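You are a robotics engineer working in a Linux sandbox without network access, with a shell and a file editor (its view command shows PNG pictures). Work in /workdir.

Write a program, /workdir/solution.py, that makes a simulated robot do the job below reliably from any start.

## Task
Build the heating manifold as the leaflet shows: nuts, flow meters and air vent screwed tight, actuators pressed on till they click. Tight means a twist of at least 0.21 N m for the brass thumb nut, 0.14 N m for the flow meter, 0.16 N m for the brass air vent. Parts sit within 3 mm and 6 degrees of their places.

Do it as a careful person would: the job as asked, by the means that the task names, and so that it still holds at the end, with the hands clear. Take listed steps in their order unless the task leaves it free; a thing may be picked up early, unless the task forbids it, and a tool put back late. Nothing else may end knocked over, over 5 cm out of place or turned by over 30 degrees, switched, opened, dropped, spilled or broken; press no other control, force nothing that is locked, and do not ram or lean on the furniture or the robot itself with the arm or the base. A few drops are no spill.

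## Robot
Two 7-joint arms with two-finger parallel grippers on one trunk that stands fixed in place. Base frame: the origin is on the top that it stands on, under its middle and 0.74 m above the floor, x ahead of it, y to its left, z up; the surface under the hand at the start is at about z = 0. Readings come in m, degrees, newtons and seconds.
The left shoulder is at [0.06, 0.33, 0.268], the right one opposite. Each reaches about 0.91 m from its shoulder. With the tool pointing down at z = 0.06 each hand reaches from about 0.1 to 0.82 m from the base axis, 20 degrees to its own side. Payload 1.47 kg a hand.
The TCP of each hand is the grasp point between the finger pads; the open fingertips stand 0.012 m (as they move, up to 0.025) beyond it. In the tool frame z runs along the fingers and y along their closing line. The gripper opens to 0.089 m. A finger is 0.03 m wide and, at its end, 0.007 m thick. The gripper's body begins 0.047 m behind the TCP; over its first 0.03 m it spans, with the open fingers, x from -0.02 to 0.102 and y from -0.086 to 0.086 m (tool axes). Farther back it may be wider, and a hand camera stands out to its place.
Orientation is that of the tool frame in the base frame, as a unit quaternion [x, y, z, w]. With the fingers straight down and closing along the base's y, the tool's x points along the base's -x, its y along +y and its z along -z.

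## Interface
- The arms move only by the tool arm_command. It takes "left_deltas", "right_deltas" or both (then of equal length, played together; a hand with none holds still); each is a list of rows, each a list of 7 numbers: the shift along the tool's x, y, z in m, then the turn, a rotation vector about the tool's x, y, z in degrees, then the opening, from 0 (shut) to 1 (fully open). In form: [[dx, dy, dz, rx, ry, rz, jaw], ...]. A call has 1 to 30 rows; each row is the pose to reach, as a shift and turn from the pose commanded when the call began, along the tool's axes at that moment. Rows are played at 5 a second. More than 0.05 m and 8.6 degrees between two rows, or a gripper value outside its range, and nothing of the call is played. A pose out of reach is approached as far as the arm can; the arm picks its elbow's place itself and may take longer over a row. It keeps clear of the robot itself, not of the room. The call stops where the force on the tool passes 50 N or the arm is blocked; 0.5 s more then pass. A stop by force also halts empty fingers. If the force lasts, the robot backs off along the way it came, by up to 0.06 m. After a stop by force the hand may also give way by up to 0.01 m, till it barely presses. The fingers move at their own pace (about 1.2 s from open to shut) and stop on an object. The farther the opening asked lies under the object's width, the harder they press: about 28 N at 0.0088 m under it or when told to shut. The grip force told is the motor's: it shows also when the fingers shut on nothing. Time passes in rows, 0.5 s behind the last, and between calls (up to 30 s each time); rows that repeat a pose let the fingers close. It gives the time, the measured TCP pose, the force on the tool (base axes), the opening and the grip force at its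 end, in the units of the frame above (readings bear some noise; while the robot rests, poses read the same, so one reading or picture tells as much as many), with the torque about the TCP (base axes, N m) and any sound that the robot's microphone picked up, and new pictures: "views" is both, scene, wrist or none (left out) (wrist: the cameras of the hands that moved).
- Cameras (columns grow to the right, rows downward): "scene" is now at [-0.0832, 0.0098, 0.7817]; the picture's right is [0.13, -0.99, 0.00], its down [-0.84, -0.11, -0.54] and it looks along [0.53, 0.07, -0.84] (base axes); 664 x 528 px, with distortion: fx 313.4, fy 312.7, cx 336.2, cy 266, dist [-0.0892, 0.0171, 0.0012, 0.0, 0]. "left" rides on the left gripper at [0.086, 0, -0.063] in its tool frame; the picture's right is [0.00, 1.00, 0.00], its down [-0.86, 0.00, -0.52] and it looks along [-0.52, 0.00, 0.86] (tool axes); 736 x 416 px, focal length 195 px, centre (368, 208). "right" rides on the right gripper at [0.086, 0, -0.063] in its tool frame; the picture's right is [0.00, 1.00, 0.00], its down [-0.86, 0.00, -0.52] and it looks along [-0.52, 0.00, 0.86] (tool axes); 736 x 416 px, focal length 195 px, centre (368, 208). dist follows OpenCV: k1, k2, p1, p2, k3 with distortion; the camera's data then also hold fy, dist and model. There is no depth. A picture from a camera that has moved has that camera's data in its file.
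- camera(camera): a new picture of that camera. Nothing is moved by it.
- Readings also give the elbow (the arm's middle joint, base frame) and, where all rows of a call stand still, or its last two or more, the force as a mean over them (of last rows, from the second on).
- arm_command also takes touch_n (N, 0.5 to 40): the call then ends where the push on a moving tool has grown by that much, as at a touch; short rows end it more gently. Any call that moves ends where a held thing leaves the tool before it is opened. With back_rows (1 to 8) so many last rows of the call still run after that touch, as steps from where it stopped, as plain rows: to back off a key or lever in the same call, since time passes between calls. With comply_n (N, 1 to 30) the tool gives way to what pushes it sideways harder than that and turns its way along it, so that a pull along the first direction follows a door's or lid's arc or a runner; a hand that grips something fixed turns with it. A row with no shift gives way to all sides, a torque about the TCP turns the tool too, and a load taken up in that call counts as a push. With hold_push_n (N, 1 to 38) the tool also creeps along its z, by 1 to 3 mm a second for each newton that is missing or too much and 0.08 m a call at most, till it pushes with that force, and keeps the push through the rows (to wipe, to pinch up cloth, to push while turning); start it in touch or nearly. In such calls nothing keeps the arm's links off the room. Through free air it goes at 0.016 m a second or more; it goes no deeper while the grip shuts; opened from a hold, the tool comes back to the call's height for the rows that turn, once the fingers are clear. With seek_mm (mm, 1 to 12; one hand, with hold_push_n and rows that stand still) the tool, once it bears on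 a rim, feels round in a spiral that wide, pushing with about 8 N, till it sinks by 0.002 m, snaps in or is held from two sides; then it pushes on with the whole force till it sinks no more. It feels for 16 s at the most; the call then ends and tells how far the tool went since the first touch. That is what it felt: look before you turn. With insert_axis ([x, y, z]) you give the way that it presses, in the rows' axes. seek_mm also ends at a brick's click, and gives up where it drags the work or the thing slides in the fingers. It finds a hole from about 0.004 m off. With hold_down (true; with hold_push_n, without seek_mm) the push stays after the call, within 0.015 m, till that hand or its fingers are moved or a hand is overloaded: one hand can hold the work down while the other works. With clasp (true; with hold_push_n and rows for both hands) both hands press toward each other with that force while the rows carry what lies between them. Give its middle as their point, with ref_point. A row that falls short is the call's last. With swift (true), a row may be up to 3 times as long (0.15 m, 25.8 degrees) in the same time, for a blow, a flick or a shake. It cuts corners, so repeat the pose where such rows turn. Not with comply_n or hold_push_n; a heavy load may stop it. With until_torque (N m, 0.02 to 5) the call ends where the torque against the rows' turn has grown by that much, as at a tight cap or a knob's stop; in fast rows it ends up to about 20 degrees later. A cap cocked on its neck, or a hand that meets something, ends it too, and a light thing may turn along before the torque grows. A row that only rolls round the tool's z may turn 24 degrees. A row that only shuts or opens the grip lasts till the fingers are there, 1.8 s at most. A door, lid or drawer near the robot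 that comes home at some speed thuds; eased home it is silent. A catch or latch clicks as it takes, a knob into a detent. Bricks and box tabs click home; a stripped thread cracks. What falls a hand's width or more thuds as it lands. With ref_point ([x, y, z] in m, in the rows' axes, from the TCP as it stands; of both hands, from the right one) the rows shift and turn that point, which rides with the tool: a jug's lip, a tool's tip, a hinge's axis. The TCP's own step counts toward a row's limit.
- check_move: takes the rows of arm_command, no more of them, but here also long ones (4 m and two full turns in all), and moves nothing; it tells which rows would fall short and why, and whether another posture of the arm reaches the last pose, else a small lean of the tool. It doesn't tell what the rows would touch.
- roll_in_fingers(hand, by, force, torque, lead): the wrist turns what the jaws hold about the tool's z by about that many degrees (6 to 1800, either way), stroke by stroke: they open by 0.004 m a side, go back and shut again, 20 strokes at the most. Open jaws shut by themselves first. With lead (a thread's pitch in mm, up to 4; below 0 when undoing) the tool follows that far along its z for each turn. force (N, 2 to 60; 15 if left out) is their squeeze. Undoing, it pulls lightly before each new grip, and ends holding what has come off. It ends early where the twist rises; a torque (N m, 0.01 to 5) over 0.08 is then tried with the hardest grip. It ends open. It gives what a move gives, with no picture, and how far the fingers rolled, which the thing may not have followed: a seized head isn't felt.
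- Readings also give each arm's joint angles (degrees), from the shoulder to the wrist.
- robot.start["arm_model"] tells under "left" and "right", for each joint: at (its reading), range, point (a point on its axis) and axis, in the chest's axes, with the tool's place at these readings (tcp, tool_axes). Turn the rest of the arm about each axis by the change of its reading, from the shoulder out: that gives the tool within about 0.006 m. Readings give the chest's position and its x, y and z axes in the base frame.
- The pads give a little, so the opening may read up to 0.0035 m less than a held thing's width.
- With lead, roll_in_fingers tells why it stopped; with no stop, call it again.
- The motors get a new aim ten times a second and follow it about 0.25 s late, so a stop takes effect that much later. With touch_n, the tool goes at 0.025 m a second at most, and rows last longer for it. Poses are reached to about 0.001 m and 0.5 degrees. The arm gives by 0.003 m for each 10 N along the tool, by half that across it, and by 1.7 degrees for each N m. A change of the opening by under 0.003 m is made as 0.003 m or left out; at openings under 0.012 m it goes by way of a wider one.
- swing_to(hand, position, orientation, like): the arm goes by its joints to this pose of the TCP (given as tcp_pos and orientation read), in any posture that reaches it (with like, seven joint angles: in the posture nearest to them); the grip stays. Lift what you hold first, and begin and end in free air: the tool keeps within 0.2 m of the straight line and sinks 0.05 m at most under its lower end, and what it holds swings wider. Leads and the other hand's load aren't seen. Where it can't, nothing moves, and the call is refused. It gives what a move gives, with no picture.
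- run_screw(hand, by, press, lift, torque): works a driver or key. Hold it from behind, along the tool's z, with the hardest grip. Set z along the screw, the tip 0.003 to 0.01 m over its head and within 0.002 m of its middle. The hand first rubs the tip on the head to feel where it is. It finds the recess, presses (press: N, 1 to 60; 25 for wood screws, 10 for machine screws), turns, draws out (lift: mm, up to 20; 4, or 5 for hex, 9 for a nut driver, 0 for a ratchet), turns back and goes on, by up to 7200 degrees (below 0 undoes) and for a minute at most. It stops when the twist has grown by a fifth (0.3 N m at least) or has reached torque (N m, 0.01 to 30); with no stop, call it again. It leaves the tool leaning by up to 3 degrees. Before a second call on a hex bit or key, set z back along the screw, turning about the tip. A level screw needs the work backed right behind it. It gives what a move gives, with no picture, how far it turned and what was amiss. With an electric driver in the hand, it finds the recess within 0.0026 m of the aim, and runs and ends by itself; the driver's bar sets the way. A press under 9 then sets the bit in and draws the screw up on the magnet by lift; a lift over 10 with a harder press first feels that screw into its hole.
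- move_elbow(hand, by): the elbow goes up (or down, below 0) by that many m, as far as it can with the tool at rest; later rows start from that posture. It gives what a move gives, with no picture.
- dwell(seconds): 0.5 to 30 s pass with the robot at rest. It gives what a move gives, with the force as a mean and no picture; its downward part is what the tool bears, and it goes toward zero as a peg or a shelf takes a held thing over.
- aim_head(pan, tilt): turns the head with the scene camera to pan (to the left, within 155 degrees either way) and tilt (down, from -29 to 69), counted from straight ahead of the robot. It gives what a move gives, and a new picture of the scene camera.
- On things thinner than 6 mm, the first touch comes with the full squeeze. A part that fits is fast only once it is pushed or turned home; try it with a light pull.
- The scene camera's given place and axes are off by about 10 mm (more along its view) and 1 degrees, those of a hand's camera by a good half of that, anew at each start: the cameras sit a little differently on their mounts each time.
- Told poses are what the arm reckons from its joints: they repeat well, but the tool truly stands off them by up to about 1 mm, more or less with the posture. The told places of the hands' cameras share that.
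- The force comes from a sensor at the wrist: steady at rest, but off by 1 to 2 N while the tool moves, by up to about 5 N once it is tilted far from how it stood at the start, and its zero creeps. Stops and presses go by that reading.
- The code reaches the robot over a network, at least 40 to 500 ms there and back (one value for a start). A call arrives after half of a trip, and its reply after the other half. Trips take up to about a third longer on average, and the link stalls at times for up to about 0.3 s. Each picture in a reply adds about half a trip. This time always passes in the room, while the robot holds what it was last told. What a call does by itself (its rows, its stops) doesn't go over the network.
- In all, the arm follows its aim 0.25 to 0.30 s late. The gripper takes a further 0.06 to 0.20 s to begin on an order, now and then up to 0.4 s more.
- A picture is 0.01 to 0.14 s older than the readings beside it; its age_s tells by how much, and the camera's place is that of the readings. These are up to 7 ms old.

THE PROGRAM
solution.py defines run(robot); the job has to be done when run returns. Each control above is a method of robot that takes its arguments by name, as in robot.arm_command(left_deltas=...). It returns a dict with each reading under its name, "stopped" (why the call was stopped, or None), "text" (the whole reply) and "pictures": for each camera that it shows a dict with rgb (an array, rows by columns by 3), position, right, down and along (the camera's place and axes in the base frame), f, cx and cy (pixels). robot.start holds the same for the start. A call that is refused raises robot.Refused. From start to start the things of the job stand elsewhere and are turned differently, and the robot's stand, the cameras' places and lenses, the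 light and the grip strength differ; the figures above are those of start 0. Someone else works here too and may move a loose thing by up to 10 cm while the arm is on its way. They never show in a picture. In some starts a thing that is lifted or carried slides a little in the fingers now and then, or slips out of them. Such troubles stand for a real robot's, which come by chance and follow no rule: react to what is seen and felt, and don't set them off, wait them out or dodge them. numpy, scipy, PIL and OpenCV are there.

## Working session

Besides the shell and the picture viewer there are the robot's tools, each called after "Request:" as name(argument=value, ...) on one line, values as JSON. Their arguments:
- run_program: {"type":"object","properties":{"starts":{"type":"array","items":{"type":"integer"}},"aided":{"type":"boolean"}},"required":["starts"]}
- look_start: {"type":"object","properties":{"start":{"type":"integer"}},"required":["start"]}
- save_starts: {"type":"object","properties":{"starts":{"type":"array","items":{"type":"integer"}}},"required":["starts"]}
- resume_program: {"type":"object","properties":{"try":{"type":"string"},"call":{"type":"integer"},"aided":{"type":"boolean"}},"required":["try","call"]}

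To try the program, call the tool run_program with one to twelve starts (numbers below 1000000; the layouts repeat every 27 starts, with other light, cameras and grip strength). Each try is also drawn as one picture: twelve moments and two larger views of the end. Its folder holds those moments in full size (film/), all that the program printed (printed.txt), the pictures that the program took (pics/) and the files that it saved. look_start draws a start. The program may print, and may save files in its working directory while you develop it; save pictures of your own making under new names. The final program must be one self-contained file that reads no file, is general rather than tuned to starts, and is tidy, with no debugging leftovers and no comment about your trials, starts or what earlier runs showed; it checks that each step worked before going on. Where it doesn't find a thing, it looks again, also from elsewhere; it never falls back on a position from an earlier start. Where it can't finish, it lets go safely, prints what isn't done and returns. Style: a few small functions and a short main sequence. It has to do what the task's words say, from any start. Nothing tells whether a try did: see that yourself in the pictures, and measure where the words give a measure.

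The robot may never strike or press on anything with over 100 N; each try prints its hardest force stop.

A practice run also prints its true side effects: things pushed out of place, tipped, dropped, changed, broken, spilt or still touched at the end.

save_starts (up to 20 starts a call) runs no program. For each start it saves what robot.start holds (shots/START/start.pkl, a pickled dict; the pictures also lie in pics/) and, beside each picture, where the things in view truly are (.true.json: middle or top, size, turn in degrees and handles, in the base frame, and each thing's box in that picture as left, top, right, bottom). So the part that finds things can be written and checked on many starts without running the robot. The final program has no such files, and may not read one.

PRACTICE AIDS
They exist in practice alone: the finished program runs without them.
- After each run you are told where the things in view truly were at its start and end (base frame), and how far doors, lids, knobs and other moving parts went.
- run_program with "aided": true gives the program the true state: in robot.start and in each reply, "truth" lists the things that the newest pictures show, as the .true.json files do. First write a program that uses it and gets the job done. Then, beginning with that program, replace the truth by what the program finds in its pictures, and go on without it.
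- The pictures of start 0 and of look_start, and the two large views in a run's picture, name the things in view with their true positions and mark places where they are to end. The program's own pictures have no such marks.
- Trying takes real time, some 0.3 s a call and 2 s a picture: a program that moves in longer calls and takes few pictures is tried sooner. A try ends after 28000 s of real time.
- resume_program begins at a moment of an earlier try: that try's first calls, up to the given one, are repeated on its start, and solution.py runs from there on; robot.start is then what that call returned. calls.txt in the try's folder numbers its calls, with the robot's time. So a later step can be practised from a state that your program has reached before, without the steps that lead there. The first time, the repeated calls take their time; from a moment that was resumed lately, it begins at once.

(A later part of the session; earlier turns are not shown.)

```bash
cd /workdir; cat dev/p2_see.py
```

```text
# ---------------------------------------------------------------- pictures

CAMERA = Pose([0.086, 0, -0.063], np.array([[0, 1, 0], [-0.8557, 0, -0.5175], [-0.5175, 0, 0.8557]]).T)
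MAT_TINT = np.array([-0.3, 0.21, 0.0])

# Each look is a mixture over log(red / green), log(green / blue) and log(brightness / that of the mat):
# share, three means, three spreads.
LOOKS = {
    "mat": [(0.8, -0.3, 0.21, 0.0, 0.06, 0.05, 0.2), (0.2, -0.25, 0.2, -0.5, 0.1, 0.08, 0.4)],
    "wood": [(0.8, 0.28, 0.47, 0.55, 0.05, 0.08, 0.25), (0.2, 0.28, 0.45, 0.0, 0.08, 0.12, 0.4)],
    "red": [(1.0, 1.0, 0.1, -0.2, 0.35, 0.2, 0.5)],
    "blue": [(1.0, -0.5, -0.5, 0.1, 0.25, 0.2, 0.5)],
    "brass": [(0.85, 0.3, 0.9, 0.1, 0.15, 0.35, 0.7), (0.15, 0.05, 0.3, 1.1, 0.08, 0.2, 0.3)],
    "white": [(1.0, 0.07, 0.09, 0.9, 0.06, 0.07, 0.35)],
    "grey": [(1.0, 0.03, 0.03, 0.3, 0.07, 0.08, 0.6)],
    "steel": [(1.0, 0.03, 0.03, 0.4, 0.08, 0.1, 0.6)],
    "black": [(1.0, 0.05, 0.1, -0.7, 0.15, 0.15, 0.45)],
    "clear": [(1.0, 0.05, 0.1, -0.1, 0.2, 0.15, 0.45)],
    "plate": [(1.0, -0.04, -0.07, 0.1, 0.05, 0.05, 0.3)],
}
TINT_LOW, TINT_STEP, TINT_BINS = np.array([-1.2, -1.2, -2.0]), np.array([0.04, 0.04, 0.125]), (80, 80, 32)


def evidence_table():
    """For each tint and look: the log odds of that look against the bare bench. The last row says nothing."""
    tints = TINT_LOW + TINT_STEP * (np.indices(TINT_BINS).reshape(3, -1).T + 0.5)
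    odds = {}
    for look, blobs in LOOKS.items():
        odds[look] = 0.004 + sum(share * np.exp(-0.5 * (((tints - blob[:3]) / blob[3:]) ** 2).sum(1)) / np.prod(blob[3:]) / 15.75
                                 for share, *blob in blobs)
    bench = 0.45 * (odds["mat"] + odds["wood"]) + 0.1 * np.mean(list(odds.values()), 0)
    table = np.clip(np.log(np.array(list(odds.values())) / bench), -2.5, 2.0).T
    return np.vstack([table, np.zeros(len(LOOKS))]).astype(np.float32)


EVIDENCE = evidence_table()


def sample(image, uv):
    flat = np.ascontiguousarray(uv.reshape(-1, 2), np.float32)
    count = len(flat)
    flat = np.resize(flat, (count // 1024 + 1, 1024, 2))
    values = cv2.remap(image, flat, None, cv2.INTER_LINEAR, borderMode=cv2.BORDER_REPLICATE)
    return values.reshape(-1, *image.shape[2:])[:count].reshape(*uv.shape[:-1], *image.shape[2:])


def balanced_tints(rgb):
    """Each pixel's tint, with the colour cast and the exposure taken from the mat."""
    logs = np.log(cv2.GaussianBlur(rgb.astype(np.float32), (0, 0), 0.7) + 4)
    tints = logs @ np.array([[1, 0, 1 / 3], [-1, 1, 1 / 3], [0, -1, 1 / 3]], np.float32)
    mat = tints[(np.abs(tints[..., :2] - MAT_TINT[:2]) < 0.15).all(-1)]
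    return tints - (np.median(mat, axis=0) - MAT_TINT if len(mat) > 3000 else [0, 0, 4.25])


class Thing:
    def __init__(self, kind, pose, shape=None):
        self.kind, self.shape, self.pose = kind, shape or SHAPES[kind], pose

    @property
    def middle(self):
        return self.pose(self.shape.middle)

    @property
    def corners(self):
        return self.pose(self.shape.corners)

    def distance(self, points):
        return self.shape.distance(self.pose.local(points))

    def at(self, pose):
        return Thing(self.kind, pose, self.shape)

    def moved(self, turn=np.eye(3), shift=0.0):
        """The thing turned about its middle and shifted."""
        return self.at(Pose(self.middle + shift + turn @ (self.pose.p - self.middle), turn @ self.pose.R))

    def hides(self, points, eye, slack=0.3 * MM):
        points, eye = self.pose.local(points), self.pose.local(eye)
        near = np.linalg.norm(np.cross(self.shape.middle - eye, unit(points - eye)), axis=1) < self.shape.reach + 3 * MM
        if near.any():
            near[near] = self.shape.hides(points[near], eye, slack)
        return near


def edge_field(tones):
    """For each pixel, how clearly an edge peaks there, as a vector at twice the angle of its normal (length to 127)."""
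    gx, gy = (cv2.Sobel(tones, -1, k, 1 - k, scale=0.25) for k in (1, 0))
    xx, yy, xy = (cv2.GaussianBlur(product.sum(-1), (0, 0), 0.6) for product in (gx * gx, gy * gy, gx * gy))
    peak = cv2.dilate(xx + yy, np.ones((3, 3))) + 0.06 ** 2
    return (127 * np.stack([xx - yy, 2 * xy], -1) / peak[..., None]).astype(np.int8)


class Picture:
    """A hand camera's picture; `mount` is how the camera truly sits, from where it is told to be."""

    def __init__(self, data, opening, mount):
        axes = np.array([data["right"], data["down"], data["along"]]).T
        self.told = Pose(data["position"], Rotation.from_matrix(axes).as_matrix())
        self.tool, self.camera = self.told @ CAMERA.inv(), self.told @ mount
        self.focal, self.centre = data["f"], np.array([data["cx"], data["cy"]]) - 0.5
        self.rgb, self.size = data["rgb"], np.array(data["rgb"].shape[1::-1])
        self.field = edge_field(self.tones(self.rgb))
        bins = ((balanced_tints(self.rgb) - TINT_LOW) / TINT_STEP).astype(int)
        self.tints = np.ravel_multi_index(np.moveaxis(bins, -1, 0), TINT_BINS, mode="clip").astype(np.int32)
        self.hand = Thing("hand", self.tool, hand_shape(round(opening, 3), round(opening, 3)))

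    @staticmethod
    def tones(rgb):
        """Colours on a scale where a change of hue counts for more than one of brightness."""
        logs = np.log(rgb.astype(np.float32) + 25)
        return logs - 0.72 * logs.mean(-1, keepdims=True)

    def project(self, points, camera=None):
        q = (camera or self.camera).local(points)
        return self.centre + self.focal * q[..., :2] / np.maximum(q[..., 2:], 1e-3)

    def rays(self, uv):
        q = (np.asarray(uv) - self.centre) / self.focal
        return unit(np.concatenate([q, np.ones_like(q[..., :1])], -1) @ self.camera.R.T)

    def shows(self, points, others=()):
        """Which points are in the picture and behind neither the hand nor one of the other things."""
        uv = self.project(points)
        shown = ((uv > 3) & (uv < self.size - 4)).all(-1)
        low = shown & (uv[:, 1] > 215)
        if low.any():
            shown[low] = ~self.hand.hides(points[low], self.camera.p, -MM)
        for other in others:
            shown &= ~other.hides(points, self.camera.p)
        return shown

    def unexplained(self, known):
        """The tints, blanked where the hand or a known thing is seen."""
        uv = np.stack(np.meshgrid(*(np.arange(1.5, side, 4) for side in self.size)), -1)
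        shown = self.shows(self.camera.p + self.rays(uv.reshape(-1, 2)), known).reshape(uv.shape[:2])
        return np.where(shown.repeat(4, 0).repeat(4, 1)[:self.size[1], :self.size[0]], self.tints, -1)

    def lookup(self, image, points):
        u, v = np.moveaxis(np.clip(np.rint(self.project(points)), 0, self.size - 1).astype(int), -1, 0)
        return image[v, u]

    def outline(self, thing, others=()):
        """The thing's edges that show: their points in its frame, and their places and normals in the picture."""
        points, tangents = thing.shape.outline(thing.pose.local(self.camera.p))
        uv = self.project(thing.pose(points))
        along = self.project(thing.pose(points + tangents * MM)) - uv
        length = np.linalg.norm(along, axis=1)
        keep = self.shows(thing.pose(points), others) & (length > 0.25 * length.max(initial=0))
        return points[keep], uv[keep], unit(along[keep][:, ::-1] * [1, -1])

    def edges_near(self, uv, normals, span):
        """For each place, how far along its normal the best edge lies, and how clear that edge is (0 to 1)."""
        steps = np.arange(-span - 1, span + 1.01, 0.5)
        lines = uv[:, None] + steps[:, None] * normals[:, None]
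        sideways = normals[:, None, ::-1] * [1, -1]
        profile = self.tones(np.mean([sample(self.rgb, lines + k * sideways) for k in (-1, 0, 1)], 0))
        slope = np.linalg.norm(profile[:, 2:] - profile[:, :-2], axis=-1)
        before, here, after = slope[:, :-2], slope[:, 1:-1], slope[:, 2:]
        merit = (here >= before) * (here > after) * here / (here + 0.06) * np.exp(-(steps[2:-2] / span) ** 2)
        rows, best = np.arange(len(uv)), merit.argmax(1)
        a, b, c = before[rows, best], here[rows, best], after[rows, best]
        offset = steps[2:-2][best] + 0.25 * np.clip((a - c) / (a - 2 * b + c - 1e-9), -1, 1)
        return offset, (merit.max(1, initial=0) > 0) * b * b / (b * b + 0.04 ** 2)

    def edge_match(self, thing, others, span):
        """The thing's edge points, with the places, normals and clearness of the nearest edges in the picture."""
        points, uv, normals = self.outline(thing, others)
        offset, weight = self.edges_near(uv, normals, span)
        return points, uv + normals * offset[:, None], normals, weight

    def misses(self, match, pose, camera=None):
        points, uv, normals, _ = match
        return ((self.project(pose(points), camera) - uv) * normals).sum(1)

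    def agreement(self, thing, others, turns, shifts):
        """For each turn about its middle and shift of the thing: colour evidence, pixels covered, edge evidence, edge length."""
        shape, eye, middle = thing.shape, thing.pose.local(self.camera.p), thing.middle
        moved = lambda points: (points - middle) @ turns.transpose(0, 2, 1) + (middle + shifts)[:, None]
        way = eye - shape.points
        pixels = shape.areas * (unit(way) * shape.normals).sum(1) * self.focal ** 2 / (way * way).sum(1)
        shown = pixels > 0
        shown[shown] = ~shape.hides(shape.points[shown], eye)
        points = thing.pose(shape.points[shown])
        pixels = pixels[shown] * self.shows(points, others)
        own = self.shows(points + 0.1 * unit(points - self.camera.p), [other for other in others if other.kind in PARTS])
        colours = EVIDENCE[self.lookup(self.tints, moved(points)), [list(LOOKS).index(look) for look in shape.looks[shown]]]
        points, _, normals = self.outline(thing, others)
        nx, ny = normals.T
        edges = (self.lookup(self.field, moved(thing.pose(points))) * np.c_[nx * nx - ny * ny, 2 * nx * ny]).sum((1, 2)) / 127
        spacing = shape.spacing * self.focal / np.linalg.norm(eye - shape.middle)
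        return np.array(np.broadcast_arrays(np.where(own, colours, np.minimum(colours, 0)) @ pixels, pixels.sum(), edges * spacing, len(points) * spacing))


# ---------------------------------------------------------------- fitting shapes to pictures

def robust_step(misses, weights, x, leeway, span):
    """One Gauss-Newton step on the misses (pixels); `leeway` is how far each parameter may plausibly be from 0."""
    now = misses(x)
    J = np.stack([(misses(x + step) - now) / 1e-5 for step in np.eye(len(x)) * 1e-5], 1)
    stiffness, step = np.diag(2.0 / np.asarray(leeway, float) ** 2), 0 * x
    for scale in (0.6 * span, 0.3 * span, 0.3 * span, 0.25 * span):
        w = weights / (1 + ((now + J @ step) / scale) ** 2) ** 2
        step = np.linalg.solve(J.T @ (J * w[:, None]) + stiffness, -J.T @ (w * now) - stiffness @ x)
    return x + step


def align(things, pictures, others, pivot, leeway, spans, focus=np.inf):
    """The motion about the pivot that lays the things' edges on those of the pictures; edges within the focus count most."""
    x = np.zeros(6)
    motion = lambda y: pivot.nudged(y) @ pivot.inv()
    for span in spans:
        moved = [thing.at(motion(x) @ thing.pose) for thing in things]
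        matches = [(picture, thing, picture.edge_match(now, [*others, *(other for other in moved if other is not now)], span))
                   for picture in pictures for thing, now in zip(things, moved)]
        misses = lambda y: np.concatenate([picture.misses(match, motion(y) @ thing.pose) for picture, thing, match in matches])
        weights = [match[-1] / (1 + (np.linalg.norm(thing.pose(match[0]) - pivot.p, axis=1) / focus) ** 2) for _, thing, match in matches]
        x = robust_step(misses, np.concatenate(weights), x, leeway, span)
    return motion(x)


def fit(thing, pictures, others=(), leeway=(0.008, 0.008, 0.004, 0.3, 0.3, 0.3), spans=(4, 3, 3, 2, 2), axes=np.eye(3)):
    """The thing, shifted along and turned about the given axes till its edges lie on those of the pictures."""
    return thing.at(align([thing], pictures, others, Pose(thing.middle, axes), leeway, spans) @ thing.pose)


def likeness(thing, pictures, others=(), turns=np.eye(3)[None], shifts=np.zeros((1, 3))):
    """How well the colours (-2.5 to 2) and the edges (-1 to 1) of the pictures agree with the thing."""
    colours, pixels, edges, length = sum(picture.agreement(thing, others, turns, shifts) for picture in pictures)
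    return colours / (pixels + 30), edges / (length + 15)


def settle(thing, pictures, others, spread, axes=np.eye(3), shares=(1.0, 0.8, 0.55, 0.35)):
    """The thing, moved to the best pose nearby by trying many at a time in a narrowing spread."""
    dice = np.random.default_rng(0)
    for share in shares:
        steps = dice.normal(size=(150, 6)) * spread * share
        steps = np.c_[steps[:, :3] @ axes.T, steps[:, 3:] @ axes.T]
        colours, edges = likeness(thing, pictures, others, Rotation.from_rotvec(steps[:, 3:]).as_matrix(), steps[:, :3])
        step = steps[np.argsort(colours + 2 * edges)[-4:]].mean(0)
        thing = thing.moved(Rotation.from_rotvec(step[3:]).as_matrix(), step[:3])
    return thing


def best_views(thing, pictures, others=(), count=3):
    points = thing.pose(thing.shape.points[::len(thing.shape.points) // 20])
    worth = [picture.shows(points, others).mean() / np.linalg.norm(picture.camera.p - thing.middle) ** 3 for picture in pictures]
    return [pictures[k] for k in np.argsort(worth)[::-1][:count] if worth[k] > 0.15 * max(worth) or worth[k] == max(worth)]


def rough_base(picture):
    guesses = Survey([picture], [], (0.15, -0.35), (0.68, 0.35)).candidates("base", RESTS["base"], 1, lambda points: MAT_TOP)
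    if not guesses:
        raise Trouble("the base is not in view")
    return fit(guesses[0], [picture], leeway=[0.02] * 3 + [0.03] * 3, spans=(6, 4, 3, 2, 2))


def calibrate(pictures):
    """The camera's mount and the base's pose, from pictures of the base taken from several sides."""
    alone = [rough_base(picture) for picture in pictures]
    matches = [(picture, picture.edge_match(base, [], 2)) for picture, base in zip(pictures, alone)]
    base = Pose([*np.mean([thing.pose.p for thing in alone], 0)[:2], PLATE_TOP])
    misses = lambda y: np.concatenate([picture.misses(match, base.nudged(y[6:]), picture.told.nudged(y[:6])) for picture, match in matches])
    weights, x = np.concatenate([match[-1] for _, match in matches]), np.zeros(12)
    for span in (40, 10, 3, 2, 2):
        x = robust_step(misses, weights, x, [0.006] * 3 + [0.01] * 3 + [0.03, 0.03, 1e-4, 1e-4, 1e-4, 0.02], span)
    return Pose().nudged(x[:6]), base.nudged(x[6:]), np.median(np.abs(misses(x)))


# ---------------------------------------------------------------- finding things

class Survey:
    """The colour evidence of several pictures, gathered on level grids over a patch of the bench."""
    LEVEL = 6 * MM

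    def __init__(self, pictures, known, low, high, cell=3 * MM):
        self.cell = cell
        self.views = [(picture, picture.unexplained(known)) for picture in pictures]
        self.grid = np.stack(np.meshgrid(*(np.arange(a, b, self.cell) for a, b in zip(low, high)), 0.0, indexing="ij"), -1)[:, :, 0]
        self.levels = {}

    def level(self, k):
        if k not in self.levels:
            points = self.grid + Z * k * self.LEVEL
            total, weights = np.zeros((*points.shape[:2], len(LOOKS)), np.float32), 1.0
            for picture, tints in self.views:
                seen, way = picture.lookup(tints, points), picture.camera.p - points
                weight = ((seen >= 0) * way[..., 2] ** 2 / (way * way).sum(-1) ** 2.5).astype(np.float32)[..., None]
                total, weights = total + weight * EVIDENCE[seen], weights + weight
            self.levels[k] = np.ascontiguousarray(np.moveaxis(total / weights, -1, 0))
        return self.levels[k]

    def scores(self, shape, pose):
        """For each cell, the evidence for the shape's upper side, less that for more of the same around it."""
        points, shares, looks = shape.upper_side(pose)
        around = np.vstack([points[::3] + (5 * MM + 1.4 * shape.spacing) * way for way in (X, Y, -X, -Y)])
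        bare = shape.distance(pose.local(around)) > 5.5 * MM
        looks = np.array([list(LOOKS).index(look) for look in looks])
        points, looks = np.vstack([points, around[bare]]), np.r_[looks, np.tile(looks[::3], 4)[bare]]
        shares = np.r_[shares, np.full(bare.sum(), -0.6 / max(bare.sum(), 1))]
        cells, which = np.unique(np.c_[np.rint(points / [self.cell, self.cell, self.LEVEL]).astype(int), looks], axis=0, return_inverse=True)
        rows, columns = self.grid.shape[:2]
        total = np.zeros((rows, columns), np.float32)
        for (i, j, k, look), share in zip(cells, np.bincount(which.ravel(), shares).astype(np.float32)):
            if abs(i) < rows and abs(j) < columns:
                total[max(-i, 0):rows - max(i, 0), max(-j, 0):columns - max(j, 0)] += \
                    share * self.level(k)[look, max(i, 0):rows + min(i, 0), max(j, 0):columns + min(j, 0)]
        return total

    def candidates(self, kind, rests, count, ground):
        """The likeliest places of a thing of this kind, in each of the given ways to rest."""
        shape, found = SHAPES[kind], []
        floor = ground(self.grid) + 0 * self.grid[..., 0]
        for rest, headings in rests:
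            best, poses = np.full(floor.shape, -9.0), {}
            choice = np.zeros(floor.shape, int)
            for n, (heading, z) in enumerate((heading, z) for heading in headings for z in np.unique(floor)):
                R = spin(Z, heading) @ rest
                poses[n] = Pose(Z * (z - (shape.corners @ R[2]).min()) - R @ shape.middle * [1, 1, 0], R)
                scores = np.where(floor == z, self.scores(shape, poses[n]), -9.0)
                choice[scores > best], best = n, np.maximum(best, scores)
            peaks = np.argwhere((best == cv2.dilate(best, np.ones((5, 5)))) & (best > 0.5))
            for i, j in sorted(peaks, key=lambda cell: -best[tuple(cell)])[:count]:
                found.append((best[i, j], Thing(kind, poses[choice[i, j]].shifted(self.grid[i, j]))))
        return [thing for _, thing in sorted(found, key=lambda item: -item[0])]


def merit(thing, pictures, others):
    colour, edges = likeness(thing, pictures, others)
    return (min(colour[0] + 3 * edges[0] - 1.2, 11 * edges[0] - 2.2, 6 * colour[0] - 1.5)) * thing.shape.areas.sum() ** 0.5


def at_rest(thing, ground):
    """The thing laid down in the nearest of the ways it can rest on level ground."""
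    up = thing.pose.R[2]
    facing = spin(Z, np.degrees(np.arctan2(up[1], -up[0])) * -(thing.kind in ROUND))
    rests = [facing @ rest[2] for rest, _ in RESTS[thing.kind] + TUMBLED.get(thing.kind, []) if abs(angle(rest[2], Z) - LEANING) > 1]
    laid = thing.moved(turn_onto(thing.pose.R @ max(rests, key=up.dot), Z))
    corners = laid.corners
    return laid.moved(shift=Z * (ground(corners) - corners[:, 2]).max())


def polished(guess, views, known, ground):
    """The guess fitted to the views. A round thing that lies may point another way; most things rest on level ground."""
    judge = lambda thing: merit(thing, views, known)
    turning = np.array([0.005, 0.005, 0.007]) / guess.shape.reach if guess.kind in ROUND else [0.02, 0.02, 0.04]
    spread, starts = np.r_[0.003, 0.003, 0.002, turning], [guess]
    if guess.kind in ROUND and abs(guess.pose.axis[2]) < 0.5:
        turns = range(0, 360, 45) if guess.kind in ("actuator", "vent") else (0, 180)
        starts = [settle(guess.moved(spin(Z, turn)), views[:2], known, spread * [1, 1, 0.5, 0.3, 0.3, 1], shares=(1.0, 0.7)) for turn in turns]
        starts = sorted(starts, key=judge)[-2:]
    free = max((fit(settle(start, views, known, spread), views, known, spans=(3, 2, 2)) for start in starts), key=judge)
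    level = fit(at_rest(free, ground), views, known, (0.008, 0.008, 0.0005, 0.003, 0.003, 0.3), (3, 2, 2))
    return level if judge(level) > judge(free) - 0.06 * abs(judge(free)) else free


def find(wanted, survey, pictures, known, ground, tumbled):
    """The best explanation of the survey's pictures by at most so many things of each kind."""
    trials, found = [], []
    for kind, count in wanted.items():
        for guess in survey.candidates(kind, RESTS[kind] + TUMBLED.get(kind, []) * tumbled, count + 1, ground):
            near = [other for other in known if other.distance(guess.middle) < guess.shape.reach + 0.12]
            views = best_views(guess, pictures, near)
            if likeness(guess, views, near)[0][0] > -0.2:
                thing = polished(guess, views, near, ground)
                trials.append((merit(thing, views, known), thing, views))
    while trials:
        trials.sort(key=lambda trial: trial[0])
        before, thing, views = trials.pop()
        if before < 0:
            break
        if any(other.distance(thing.middle) < 0 for other in known + found):
            continue
        now = merit(thing, views, known + found)
        if now < before - 1e-3:
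            trials.append((now, thing, views))
        elif sum(other.kind == thing.kind for other in found) < wanted[thing.kind]:
            found.append(thing)
    return found
```

```bash
cd /workdir; cat dev/p3_arm.py dev/p4_plan.py
```

```text
# ---------------------------------------------------------------- arms

MARGINS = np.array([8, 8, 8, 4, 8, 8, 8])


def clear_of_robot(tool):
    """Whether hand, camera and wrist keep the distance that the robot wants from its post, columns and shoulders."""
    points = tool([[0, 0, -0.07], [0.08, 0, -0.07], [0, 0, -0.15], [0, 0, -0.25], [0, 0, -0.33]])
    post, *columns = np.linalg.norm(points[:, :2] - np.array([[[0, 0]], [[0.06, 0.33]], [[0.06, -0.33]]]), axis=-1)
    aside = np.min(columns, 0)
    return post.min() > 0.105 and aside.min() > 0.115 and np.hypot(aside, np.maximum(0.268 - points[:, 2], 0)).min() > 0.195


class Kinematics:
    def __init__(self, start, side):
        model, chest = start["arm_model"][side], np.array(start["chest position"])
        self.zero, self.limits = np.array(model["at"]), np.array(model["range"])
        self.points, self.axes = np.array(model["point"]) + chest, unit(np.array(model["axis"]))
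        self.tool = Pose(model["tcp"] + chest, Rotation.from_matrix(np.array(model["tool_axes"]).T).as_matrix())

    def forward(self, joints):
        """The tool's pose, and a point and the axis of each joint."""
        R, t, points, axes = np.eye(3), np.zeros(3), [], []
        for point, axis, by in zip(self.points, self.axes, np.radians(joints - self.zero)):
            points.append(R @ point + t)
            axes.append(R @ axis)
            M = cv2.Rodrigues(axis * by)[0]
            t, R = t + R @ (point - M @ point), R @ M
        return Pose(t, R) @ self.tool, np.array(points), np.array(axes)

    def solve(self, pose, joints):
        """Joint angles near the given ones, elbow up, that reach the pose; None if there are none."""
        for k in range(40):
            tool, points, axes = self.forward(joints)
            error = np.r_[pose.p - tool.p, 0.2 * rotvec(pose.R @ tool.R.T)]
            if k > 8 and np.linalg.norm(error) < 2e-4:
                return joints
            J = np.vstack([np.cross(axes, tool.p - points).T, 0.2 * axes.T])
            inverse = J.T @ np.linalg.inv(J @ J.T + 1e-4 * np.eye(6))
            upright = -0.5 * np.radians(joints[2]) * np.eye(7)[2] * (k < 8)
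            step = inverse @ (error - J @ upright) + upright
            step *= min(1.0, 0.5 / (np.abs(step).max() + 1e-9))
            joints = np.clip(joints + np.degrees(step), self.limits[:, 0] + MARGINS, self.limits[:, 1] - MARGINS)
        return None

    def wrist(self, pose):
        """About where the wrist's middle stands from the shoulder: behind the tool and a little to the robot's side."""
        behind = pose.p - 0.246 * pose.axis - self.points[0]
        across = np.array([-behind[1], behind[0], 0])
        return behind - 0.076 * unit(np.cross(pose.axis, across))

    def within_reach(self, pose):
        wrist = self.wrist(pose)
        return 0.16 < np.linalg.norm(wrist) < 0.63 and wrist[:2] @ (pose.p - self.points[0])[:2] > 0

    def postures(self, pose):
        """The plain, elbow-up postures that reach the pose."""
        wrist = pose.p - 0.25 * pose.axis - self.points[0]
        swivel = np.degrees(np.arctan2(wrist[1], wrist[0])) * np.sign(self.axes[0, 2])
        found = []
        for roll in (-110.0, 0.0, 110.0):
            joints = self.solve(pose, np.array([swivel, 0, 0, 110, 0, 75, roll]))
            if joints is not None and all(np.abs(joints - other).max() > 20 for other in found):
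                found.append(joints)
        return [q for q in found if abs(q[2]) < 45 and abs(q[4]) < 125 and q[5] > 5]


class Arm:
    def __init__(self, robot, side):
        self.robot, self.side, self.sign = robot, side, 1 if side == "left" else -1
        self.kinematics = Kinematics(robot.start, side)
        self.mount, self.opening = Pose(), FULL_OPEN
        self.held, self.held_width, self.fits = None, 0.0, False
        self.snaps, self.failed = 0, []
        self.home = Pose([0.16, 0.55 * self.sign, 0.3], pointing_down(180))
        self.call("dwell", seconds=0.5)
        self.aim = self.pose

    def call(self, control, **arguments):
        try:
            self.reply = getattr(self.robot, control)(**arguments)
        except self.robot.Refused as refusal:
            raise Trouble(f"{control} was refused: {refusal}")
        value = lambda name: np.array(self.reply[f"{self.side}_{name}"], float)
        self.pose = Pose(value("tcp_pos"), Rotation.from_quat(value("orientation")).as_matrix())
        self.joints, self.force, self.width = value("joint angles"), value("ft_force"), float(value("grip_width"))
        self.snaps += any(sound in self.reply.get("heard", "") for sound in ("snap", "click"))
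        return self.reply["stopped"]

    def look(self):
        return Picture(self.robot.camera(camera=self.side)["pictures"][self.side], self.width, self.mount)

    def play(self, poses, **options):
        """Plays the poses as rows; returns why it stopped early, or None."""
        while poses:
            batch, poses = poses[:30], poses[30:]
            steps = [self.aim.step_to(pose) for pose in batch]
            rows = [[*s[:3].tolist(), *np.degrees(s[3:]).tolist(), self.opening / FULL_OPEN] for s in steps]
            stopped = self.call("arm_command", **{f"{self.side}_deltas": rows}, **options)
            off = batch[-1].step_to(self.pose)
            if stopped or "hold_push_n" in options or np.linalg.norm(off[:3]) > 5 * MM:
                self.aim = self.pose
                return stopped or (None if "hold_push_n" in options else "it fell short")
            self.aim = batch[-1].nudged(0.3 * off)
        return None

    def line(self, goal, step=0.04, start=None):
        start = start or self.aim
        turn = rotvec(start.R.T @ goal.R)
        count = int(max(np.linalg.norm(goal.p - start.p) / step, np.degrees(np.linalg.norm(turn)) / 8)) + 1
        return [Pose(start.p + (goal.p - start.p) * k / count, start.R @ cv2.Rodrigues(turn * k / count)[0])
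                for k in range(1, count + 1)]

    def follow(self, path):
        if why := self.play(path + path[-1:]):
            self.check_grip()
            self.failed.append(path[-1])
            raise Trouble(f"the {self.side} arm was held up: {why}")

    def move(self, goal, step=0.03):
        self.follow(self.line(goal, step))

    def feel(self, goal, force, step=0.004):
        """Goes slowly towards the goal till something pushes back; returns how far short of it that was."""
        self.play(self.line(goal, step) + [goal], touch_n=force)
        self.check_grip()
        return np.linalg.norm(goal.p - self.pose.p)

    def check_grip(self):
        if self.held and self.width < self.held_width - 5 * MM:
            kind, self.held = self.held.kind, None
            raise Trouble(f"the {kind} slipped out")

    def grip(self, opening):
        self.opening = float(np.clip(opening, 0, FULL_OPEN))
        self.play([self.aim])

    def let_go(self, spare=0.012, rise=0.06):
        """Opens the fingers by so much and draws back along them."""
        self.held = None
        self.grip(self.width + spare)
        self.move(self.aim.back(rise), 0.02)

    def take_stock(self):
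        """After something went wrong: where the hand stands, and whether it still holds its part."""
        self.call("dwell", seconds=1.0)
        self.aim = self.pose
        if self.width < self.held_width - 5 * MM:
            self.held = None

    def effort(self, pose):
        """A rough cost of working at this pose: far over on the other side, turned a long way, or where it failed before."""
        failures = sum(np.linalg.norm(pose.p - old.p) < 0.03 and (pose.R * old.R).sum() > 2.85 for old in self.failed)
        return 100 * max(0.0, 0.05 - self.sign * pose.p[1]) + 4 * np.linalg.norm(rotvec(self.aim.R.T @ pose.R)) + 60 * failures

    def reaches(self, pose, back=0.0):
        """Whether the arm can come to the pose from so far behind it."""
        if not (clear_of_robot(pose) and clear_of_robot(pose.back(back))):
            return False
        return any(self.kinematics.solve(pose.back(back), joints) is not None for joints in self.kinematics.postures(pose))

    def turn_path(self, first, last):
        """A straight way on which the wrist turns the way round that its joints allow; None if the arm has to swing."""
        found = self.kinematics.postures(last)
        if not found:
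            raise Trouble(f"out of the {self.side} arm's reach")
        joints, begin = min(found, key=lambda q: np.abs(q - self.joints).max()), self.kinematics.solve(first, self.joints)
        if begin is None or abs(self.joints[2] - joints[2]) > 45:
            return None, joints
        count, path = int(max(np.abs(joints - begin).max() / 30, 1)), [first]
        for k in range(1, count + 1):
            R = self.kinematics.forward(begin + (joints - begin) * k / count)[0].R if k < count else last.R
            path += self.line(Pose(first.p + (last.p - first.p) * k / count, R), start=path[-1])
        return path[1:], joints

    def travel(self, goal, height=0.0):
        """Rises to the height, crosses over well away from the robot's own columns, and comes down."""
        up, over = (pose.shifted(Z * max(0, height - pose.p[2])) for pose in (self.aim, goal))
        short = np.linalg.norm(up.p - over.p) < 0.15 and np.linalg.norm(rotvec(up.R.T @ over.R)) < 0.6
        first, last = (pose.shifted(X * max(0, 0.30 - pose.p[0]) * (not short)) for pose in (up, over))
        legs = lambda *stops: [pose for a, b in zip(stops, stops[1:]) if np.linalg.norm(a.p - b.p) > MM for pose in self.line(b, start=a)]
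        path, joints = self.turn_path(first, last)
        if path is None:
            self.follow(legs(self.aim, up, first) + [first])
            why = self.call("swing_to", hand=self.side, position=last.p.tolist(), like=joints.tolist(),
                            orientation=Rotation.from_matrix(last.R).as_quat().tolist())
            self.aim = self.pose if why else last
            self.follow(self.line(last) + legs(last, over, goal))
        else:
            self.follow(legs(self.aim, up, first) + path + legs(last, over, goal))


# ---------------------------------------------------------------- grasps

# Where round parts can be held: the height on their axis, their width there, how far the fingertips may pass
# that place, and the least and greatest slant of the tool (0 is from the part's top, 90 from its side).
HOLDS = {
    "nut": [(9.7, 28, (5, 3, 1), 0, 180)],
    "collar": [(6.5, 30.6, (4.5, 2.5, 0.5), 0, 180)],
    "meter": [(21, 19, (4,), 0, 25), (0, 25, (9, 7, 5), 60, 120), (7, 25, (9, 7, 5), 25, 180)],
    "vent": [(39, 30, (8,), 0, 25), (12, 30, (12, 9, 6), 60, 120), (28, 30, (12, 9, 6), 25, 180)],
    "actuator": [(38, 42, (9,), 0, 25), (10, 42, (14, 10, 6), 60, 120), (22, 42, (14, 10, 6), 25, 180), (38, 42, (14, 8), 60, 120)],
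    "red thermometer": [(26, 36, (6, 4, 2), 0, 180), (6, 7, (7,), 150, 180)],
}
HOLDS["blue thermometer"] = HOLDS["red thermometer"]
STEEPEST = {"meter": 25, "vent": 25, "actuator": 25, "nut": 40, "collar": 40, "red thermometer": 56, "blue thermometer": 56}
DOWN = pointing_down(0)


class Grasp:
    """The tool's pose in a part's frame. `fits` says that the part can be mounted from it, `cost` how awkward it is."""

    def __init__(self, point, R, width, bite, fits, cost):
        self.pose = Pose(np.array(point) * MM - R[:, 2] * (fingertip(width * MM) - bite * MM), R)
        self.width, self.bite, self.fits, self.cost = width * MM, bite * MM, fits, cost


def grasps(kind, up, fitting=False):
    """The ways to hold a part, or only those that it can be mounted from; `up` is given in the part's frame."""
    found = round_grasps(kind, up, fitting) if kind in ROUND else beam_grasps(kind)
    return [grasp for grasp in found if grasp.fits or not fitting]


def round_grasps(kind, up, fitting):
    lean, facing = round(angle(up, Z)), np.degrees(np.arctan2(up[1], up[0]))
    slants = {0, 12, 24} if fitting else {0, 180} | {lean + more for more in (-40, -25, -12, 0, 12, 25, 40)}
    for rank, (height, width, bites, least, most) in enumerate(HOLDS[kind]):
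        for slant, roll, flip in itertools.product(slants, range(0, 360, 15), (0, 180)):
            if least <= slant <= most and not (flip and slant in (0, 180)):
                R, fits = spin(Z, facing + roll) @ spin(Y, slant) @ DOWN @ spin(Z, flip), slant <= STEEPEST[kind] and rank == 0
                cost = 1.3 * slant if fits else 50 + 25 * rank + flip / 9 + 0.8 * max(0, 90 - slant)
                for shallow, bite in enumerate(bites if R[:, 2] @ up < -0.69 or fitting else ()):
                    yield Grasp([0, 0, height], R, width, bite, fits, cost + 8 * shallow)


def beam_grasps(kind):
    if kind == "strap":
        holds = [(x, 5, roll, 20, bite) for x in (0, -15, 15, -30, 30, -45, 45) for roll in (0, 180) for bite in (5.5, 3.5, 1.5)]
        holds += [(x, 5, roll, 10, 7) for x in (-30, 30) for roll in (-90, 90)]
    else:
        holds = [(x, 0, 0, 32, bite) for x in (0, -15, 15, -30, 30, -45, 45) for bite in (10, 2)]
        holds += [(x, -3.5, roll, 69, bite) for x in (0, -25, 25) for roll in (-90, 90) for bite in (10, 6)]
    for (x, z, roll, width, bite), slant, flip in itertools.product(holds, (0, -15, 15), (0, 180)):
        R = spin(X, roll) @ spin(Y, slant) @ DOWN @ spin(Z, flip)
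        yield Grasp([x, 0, z], R, width, bite, roll == 0, 0.7 * abs(x) + abs(slant) - 2 * bite + 60 * bool(roll))


def hand_for(tool, width, spare):
    return Thing("hand", tool, hand_shape(round(width, 3), round(min(width + spare, FULL_OPEN), 3)))


def gap_between(mover, points):
    """How near the points come to the moving thing, up to 20 mm."""
    points = points[np.linalg.norm(points - mover.middle, axis=1) < mover.shape.reach + 20 * MM]
    return mover.distance(points).min(initial=20 * MM)


class Bench:
    """What is known of the bench: the fixed things, the base, and the parts, loose or mounted (by their seats)."""

    def __init__(self, base):
        self.origin, self.base, self.loose, self.mounted = base, Thing("base", base), [], {}
        self.robot = Thing("robot", Pose())
        self.fixed = [self.robot, Thing("fixtures", base), Thing("leaflet", base @ Pose([0.127, 0, -0.006], spin(Y, 30)))]
        self.low, self.high = np.array([-0.02, base.p[1] - 0.555]), base.p[:2] + [0.27, 0.555]

    def on_plate(self, points, margin=0.0):
        return (np.abs(self.base.pose.local(points)[..., :2]) < np.array([0.085, 0.15]) + margin).all(-1)

    def ground(self, points, margin=0.0):
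        x, y, _ = np.moveaxis(self.origin.local(points), -1, 0)
        return np.where(self.on_plate(points, margin), PLATE_TOP, MAT_TOP * ((x > -0.2 - margin) & (np.abs(y) < 0.43 + margin)))

    @property
    def assembly(self):
        return [self.base, *self.mounted.values()]

    def place_of(self, seat, above=0.0):
        """The pose of a part on this seat, or so many mm above it."""
        support = next(thing for thing in self.assembly if thing.kind == seat.support)
        return support.pose @ Pose(np.array([seat.x, seat.y, seat.z + above]) * MM, spin(Z, seat.turn))

    def others(self, *but):
        return [thing for thing in self.fixed + self.assembly + self.loose if thing not in but]

    def obstacles(self, near, reach, *but):
        points = np.vstack([thing.corners for thing in self.others(*but)])
        return points[np.linalg.norm((points - near)[:, :2], axis=1) < reach]

    def headroom(self, thing):
        corners = thing.corners
        return (corners[:, 2] - self.ground(corners, 5 * MM)).min()

    def missing(self, arms=()):
        known = self.loose + self.assembly + [arm.held for arm in arms if arm.held]
        counts = {kind: count - sum(thing.kind == kind for thing in known) for kind, count in PARTS.items()}
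        return {kind: count for kind, count in counts.items() if count > 0}


def cheapest(options, *surcharges):
    """Yields the (cost, ...) options, cheapest first. Each surcharge is worked out only when needed; None rules an option out."""
    queue = [(option[0], k, 0) for k, option in enumerate(options)]
    heapq.heapify(queue)
    while queue:
        cost, k, stage = heapq.heappop(queue)
        if stage == len(surcharges):
            yield (cost, *options[k][1:])
        elif (extra := surcharges[stage](*options[k][1:])) is not None:
            heapq.heappush(queue, (cost + extra, k, stage + 1))


def crowding(gap):
    """The cost of passing this near to something; None where it would be pushed hard."""
    return None if gap < -1.5 * MM else 2.2 * max(0.0, 6 - gap / MM) ** 2


def plan_pick(bench, thing, arms):
    """The best (cost, arm, grasp, spare opening) to take a loose thing with, or None."""
    points, options = bench.obstacles(thing.middle, 0.25, thing), []
    for grasp in grasps(thing.kind, thing.pose.R[2]):
        tool = thing.pose @ grasp.pose
        tilt = angle(tool.axis, -Z)
        for arm in arms if tilt < 46 else ():
            if arm.sign * tool.p[1] > -0.4 and arm.kinematics.within_reach(tool) and clear_of_robot(tool):
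                cost = grasp.cost + tilt + arm.effort(tool)
                options += [(cost, arm, grasp, 0.016), (cost + 12, arm, grasp, 0.009)]

    def awkwardness(arm, grasp, spare):
        hand = hand_for(thing.pose @ grasp.pose, grasp.width, spare)
        return crowding(gap_between(hand, points)) if bench.headroom(hand) > 1.4 * MM else None

    def detour(arm, grasp, _):
        if arm.reaches(thing.pose @ grasp.pose, 0.07):
            return 0 if grasp.fits or next(taking_grasps(thing.kind, grasp.pose, grasp.width), None) else 60

    return next(cheapest(options, awkwardness, detour), None)


def plan_approach(bench, arm, place, tool, width, turns, *but):
    """Of the given turns of a part about its axis at this place, the pose that suits the hand best; `tool` is in the part's frame."""
    points, options = bench.obstacles(place.p, 0.25, *but), []
    for turn in turns:
        goal = place @ Pose(R=spin(Z, turn))
        options.append((arm.effort(goal @ tool), goal))

    def awkwardness(goal):
        hand = hand_for(goal @ tool, width, 0.010)
        cost = crowding(gap_between(hand, points))
        return cost if cost is not None and bench.headroom(hand) > MM and arm.reaches(hand.pose, 0.05) else None

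    for _, goal in cheapest(options, awkwardness):
        return goal
    raise Trouble(f"there is no room for the {arm.side} hand")


def plan_laying_down(bench, arm):
    """A pose for the held part on the mat, in the open and near the middle."""
    points, options = bench.obstacles(bench.origin.p, 1), []
    spots = bench.origin([[x, y, 0.03] for x in np.arange(-0.165, 0.07, 0.025) for y in np.arange(-0.375, 0.38, 0.025)])
    room = np.array([np.linalg.norm((points - spot)[:, :2], axis=1).min() for spot in spots])
    costs = 1500 * np.maximum(0, 0.075 - room) + 40 * np.abs(spots[:, 1]) + 1000 * bench.on_plate(spots)
    for k, heading in itertools.product(np.argsort(costs)[:25], range(0, 360, 45)):
        thing = arm.held.at(Pose(R=pointing_down(heading)) @ arm.held.pose)
        thing = at_rest(thing.moved(shift=spots[k] - thing.middle), bench.ground)
        options.append((costs[k] + arm.effort(thing.pose @ arm.held.pose.inv()), thing))

    def awkwardness(thing):
        hand = hand_for(thing.pose @ arm.held.pose.inv(), arm.width, 0.012)
        cost = crowding(min(gap_between(hand, points), gap_between(thing, points) - 4 * MM))
        return cost if cost is not None and arm.reaches(hand.pose, 0.05) else None

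    for _, thing in cheapest(options, awkwardness):
        return thing
    raise Trouble(f"there is no room to lay the {arm.held.kind} down")


def taking_grasps(kind, giving, width):
    """The grasps, best first, from which a part can be mounted and that leave room for the hand that gives it."""
    points = hand_for(giving, width, 0.012).corners
    options = [(grasp.cost + 20 * abs(grasp.pose.R[:, 1] @ giving.R[:, 1]), grasp) for grasp in grasps(kind, -giving.axis, True)]
    options = sorted(options, key=lambda option: option[0])[:120]
    room = lambda grasp: crowding(gap_between(hand_for(grasp.pose, grasp.width, 0.014), points) + 1.5 * MM)
    return (grasp for cost, grasp in cheapest(options, room) if cost < 90)


def plan_handover(bench, giver, taker):
    """The taker's grasp, and the part's pose in the air where both hands can meet."""
    part, giving = giver.held, hand_for(giver.held.pose.inv(), giver.width, 0.012)
    for grasp in itertools.islice(taking_grasps(part.kind, giving.pose, giver.width), 6):
        between = unit(grasp.pose.axis - giving.pose.axis)
        below = grasp.pose.axis + giving.pose.axis
        below = unit(below if np.linalg.norm(below) > 0.3 else np.cross(between, giving.pose.R[:, 1]))
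        axes = np.array([np.cross(between, below), between, below])
        for roll, x in itertools.product((0, -15, 15, -30, 30, 180), (0.27, 0.33, 0.40)):
            R = spin(Y, roll) @ np.diag([-giver.sign, giver.sign, -1.0]) @ axes
            pose = Pose([x, 0, 0.12] - R @ (grasp.pose.p + giving.pose.p) / 2, R)
            movers = [part.at(pose), giving.at(pose @ giving.pose), hand_for(pose @ grasp.pose, grasp.width, 0.014)]
            pose = pose.shifted(Z * max(lift_needed(bench, mover) for mover in movers))
            if giver.reaches(pose @ giving.pose, 0.05) and taker.reaches(pose @ grasp.pose, 0.07):
                return grasp, pose
    raise Trouble(f"the {part.kind} cannot be passed to the other hand")


def lift_needed(bench, mover, *but):
    """How far the thing has to rise to stand well clear over everything beneath it."""
    corners = mover.corners
    points = bench.obstacles(mover.middle, mover.shape.reach + 0.02, bench.robot, *but)
    cells = lambda p: (np.floor(p[:, :2] / 0.015) @ [1000, 1]).astype(int) + 100000
    tops = np.full(200000, PLATE_TOP)
    for offset in (dx + dy for dx in (-1000, 0, 1000) for dy in (-1, 0, 1)):
        np.maximum.at(tops, cells(points) + offset, points[:, 2])
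    return max(0.0, (tops[cells(corners)] + 0.02 - corners[:, 2]).max())


def plan_views(bench, arm, thing, tool):
    """Two tool poses to look at the thing from: one to a side of the way to the grasp, one on it."""
    upright = turn_onto(tool.axis, -Z) @ tool.R

    def first_reached(offsets):
        for R, (x, y) in itertools.product((upright, tool.R), offsets):
            view = Pose(thing.middle + R @ [x, y, -0.1], R)
            view = view.shifted(Z * lift_needed(bench, hand_for(view, FULL_OPEN, 0)))
            if arm.reaches(view):
                return [view]
        return []

    aside = first_reached([(-0.1, 0), (-0.05, 0.08), (-0.05, -0.08), (0.05, 0), (0, 0.05), (0, -0.05)])
    return aside + (first_reached([(0, 0)]) or [tool.back(0.07)])
```

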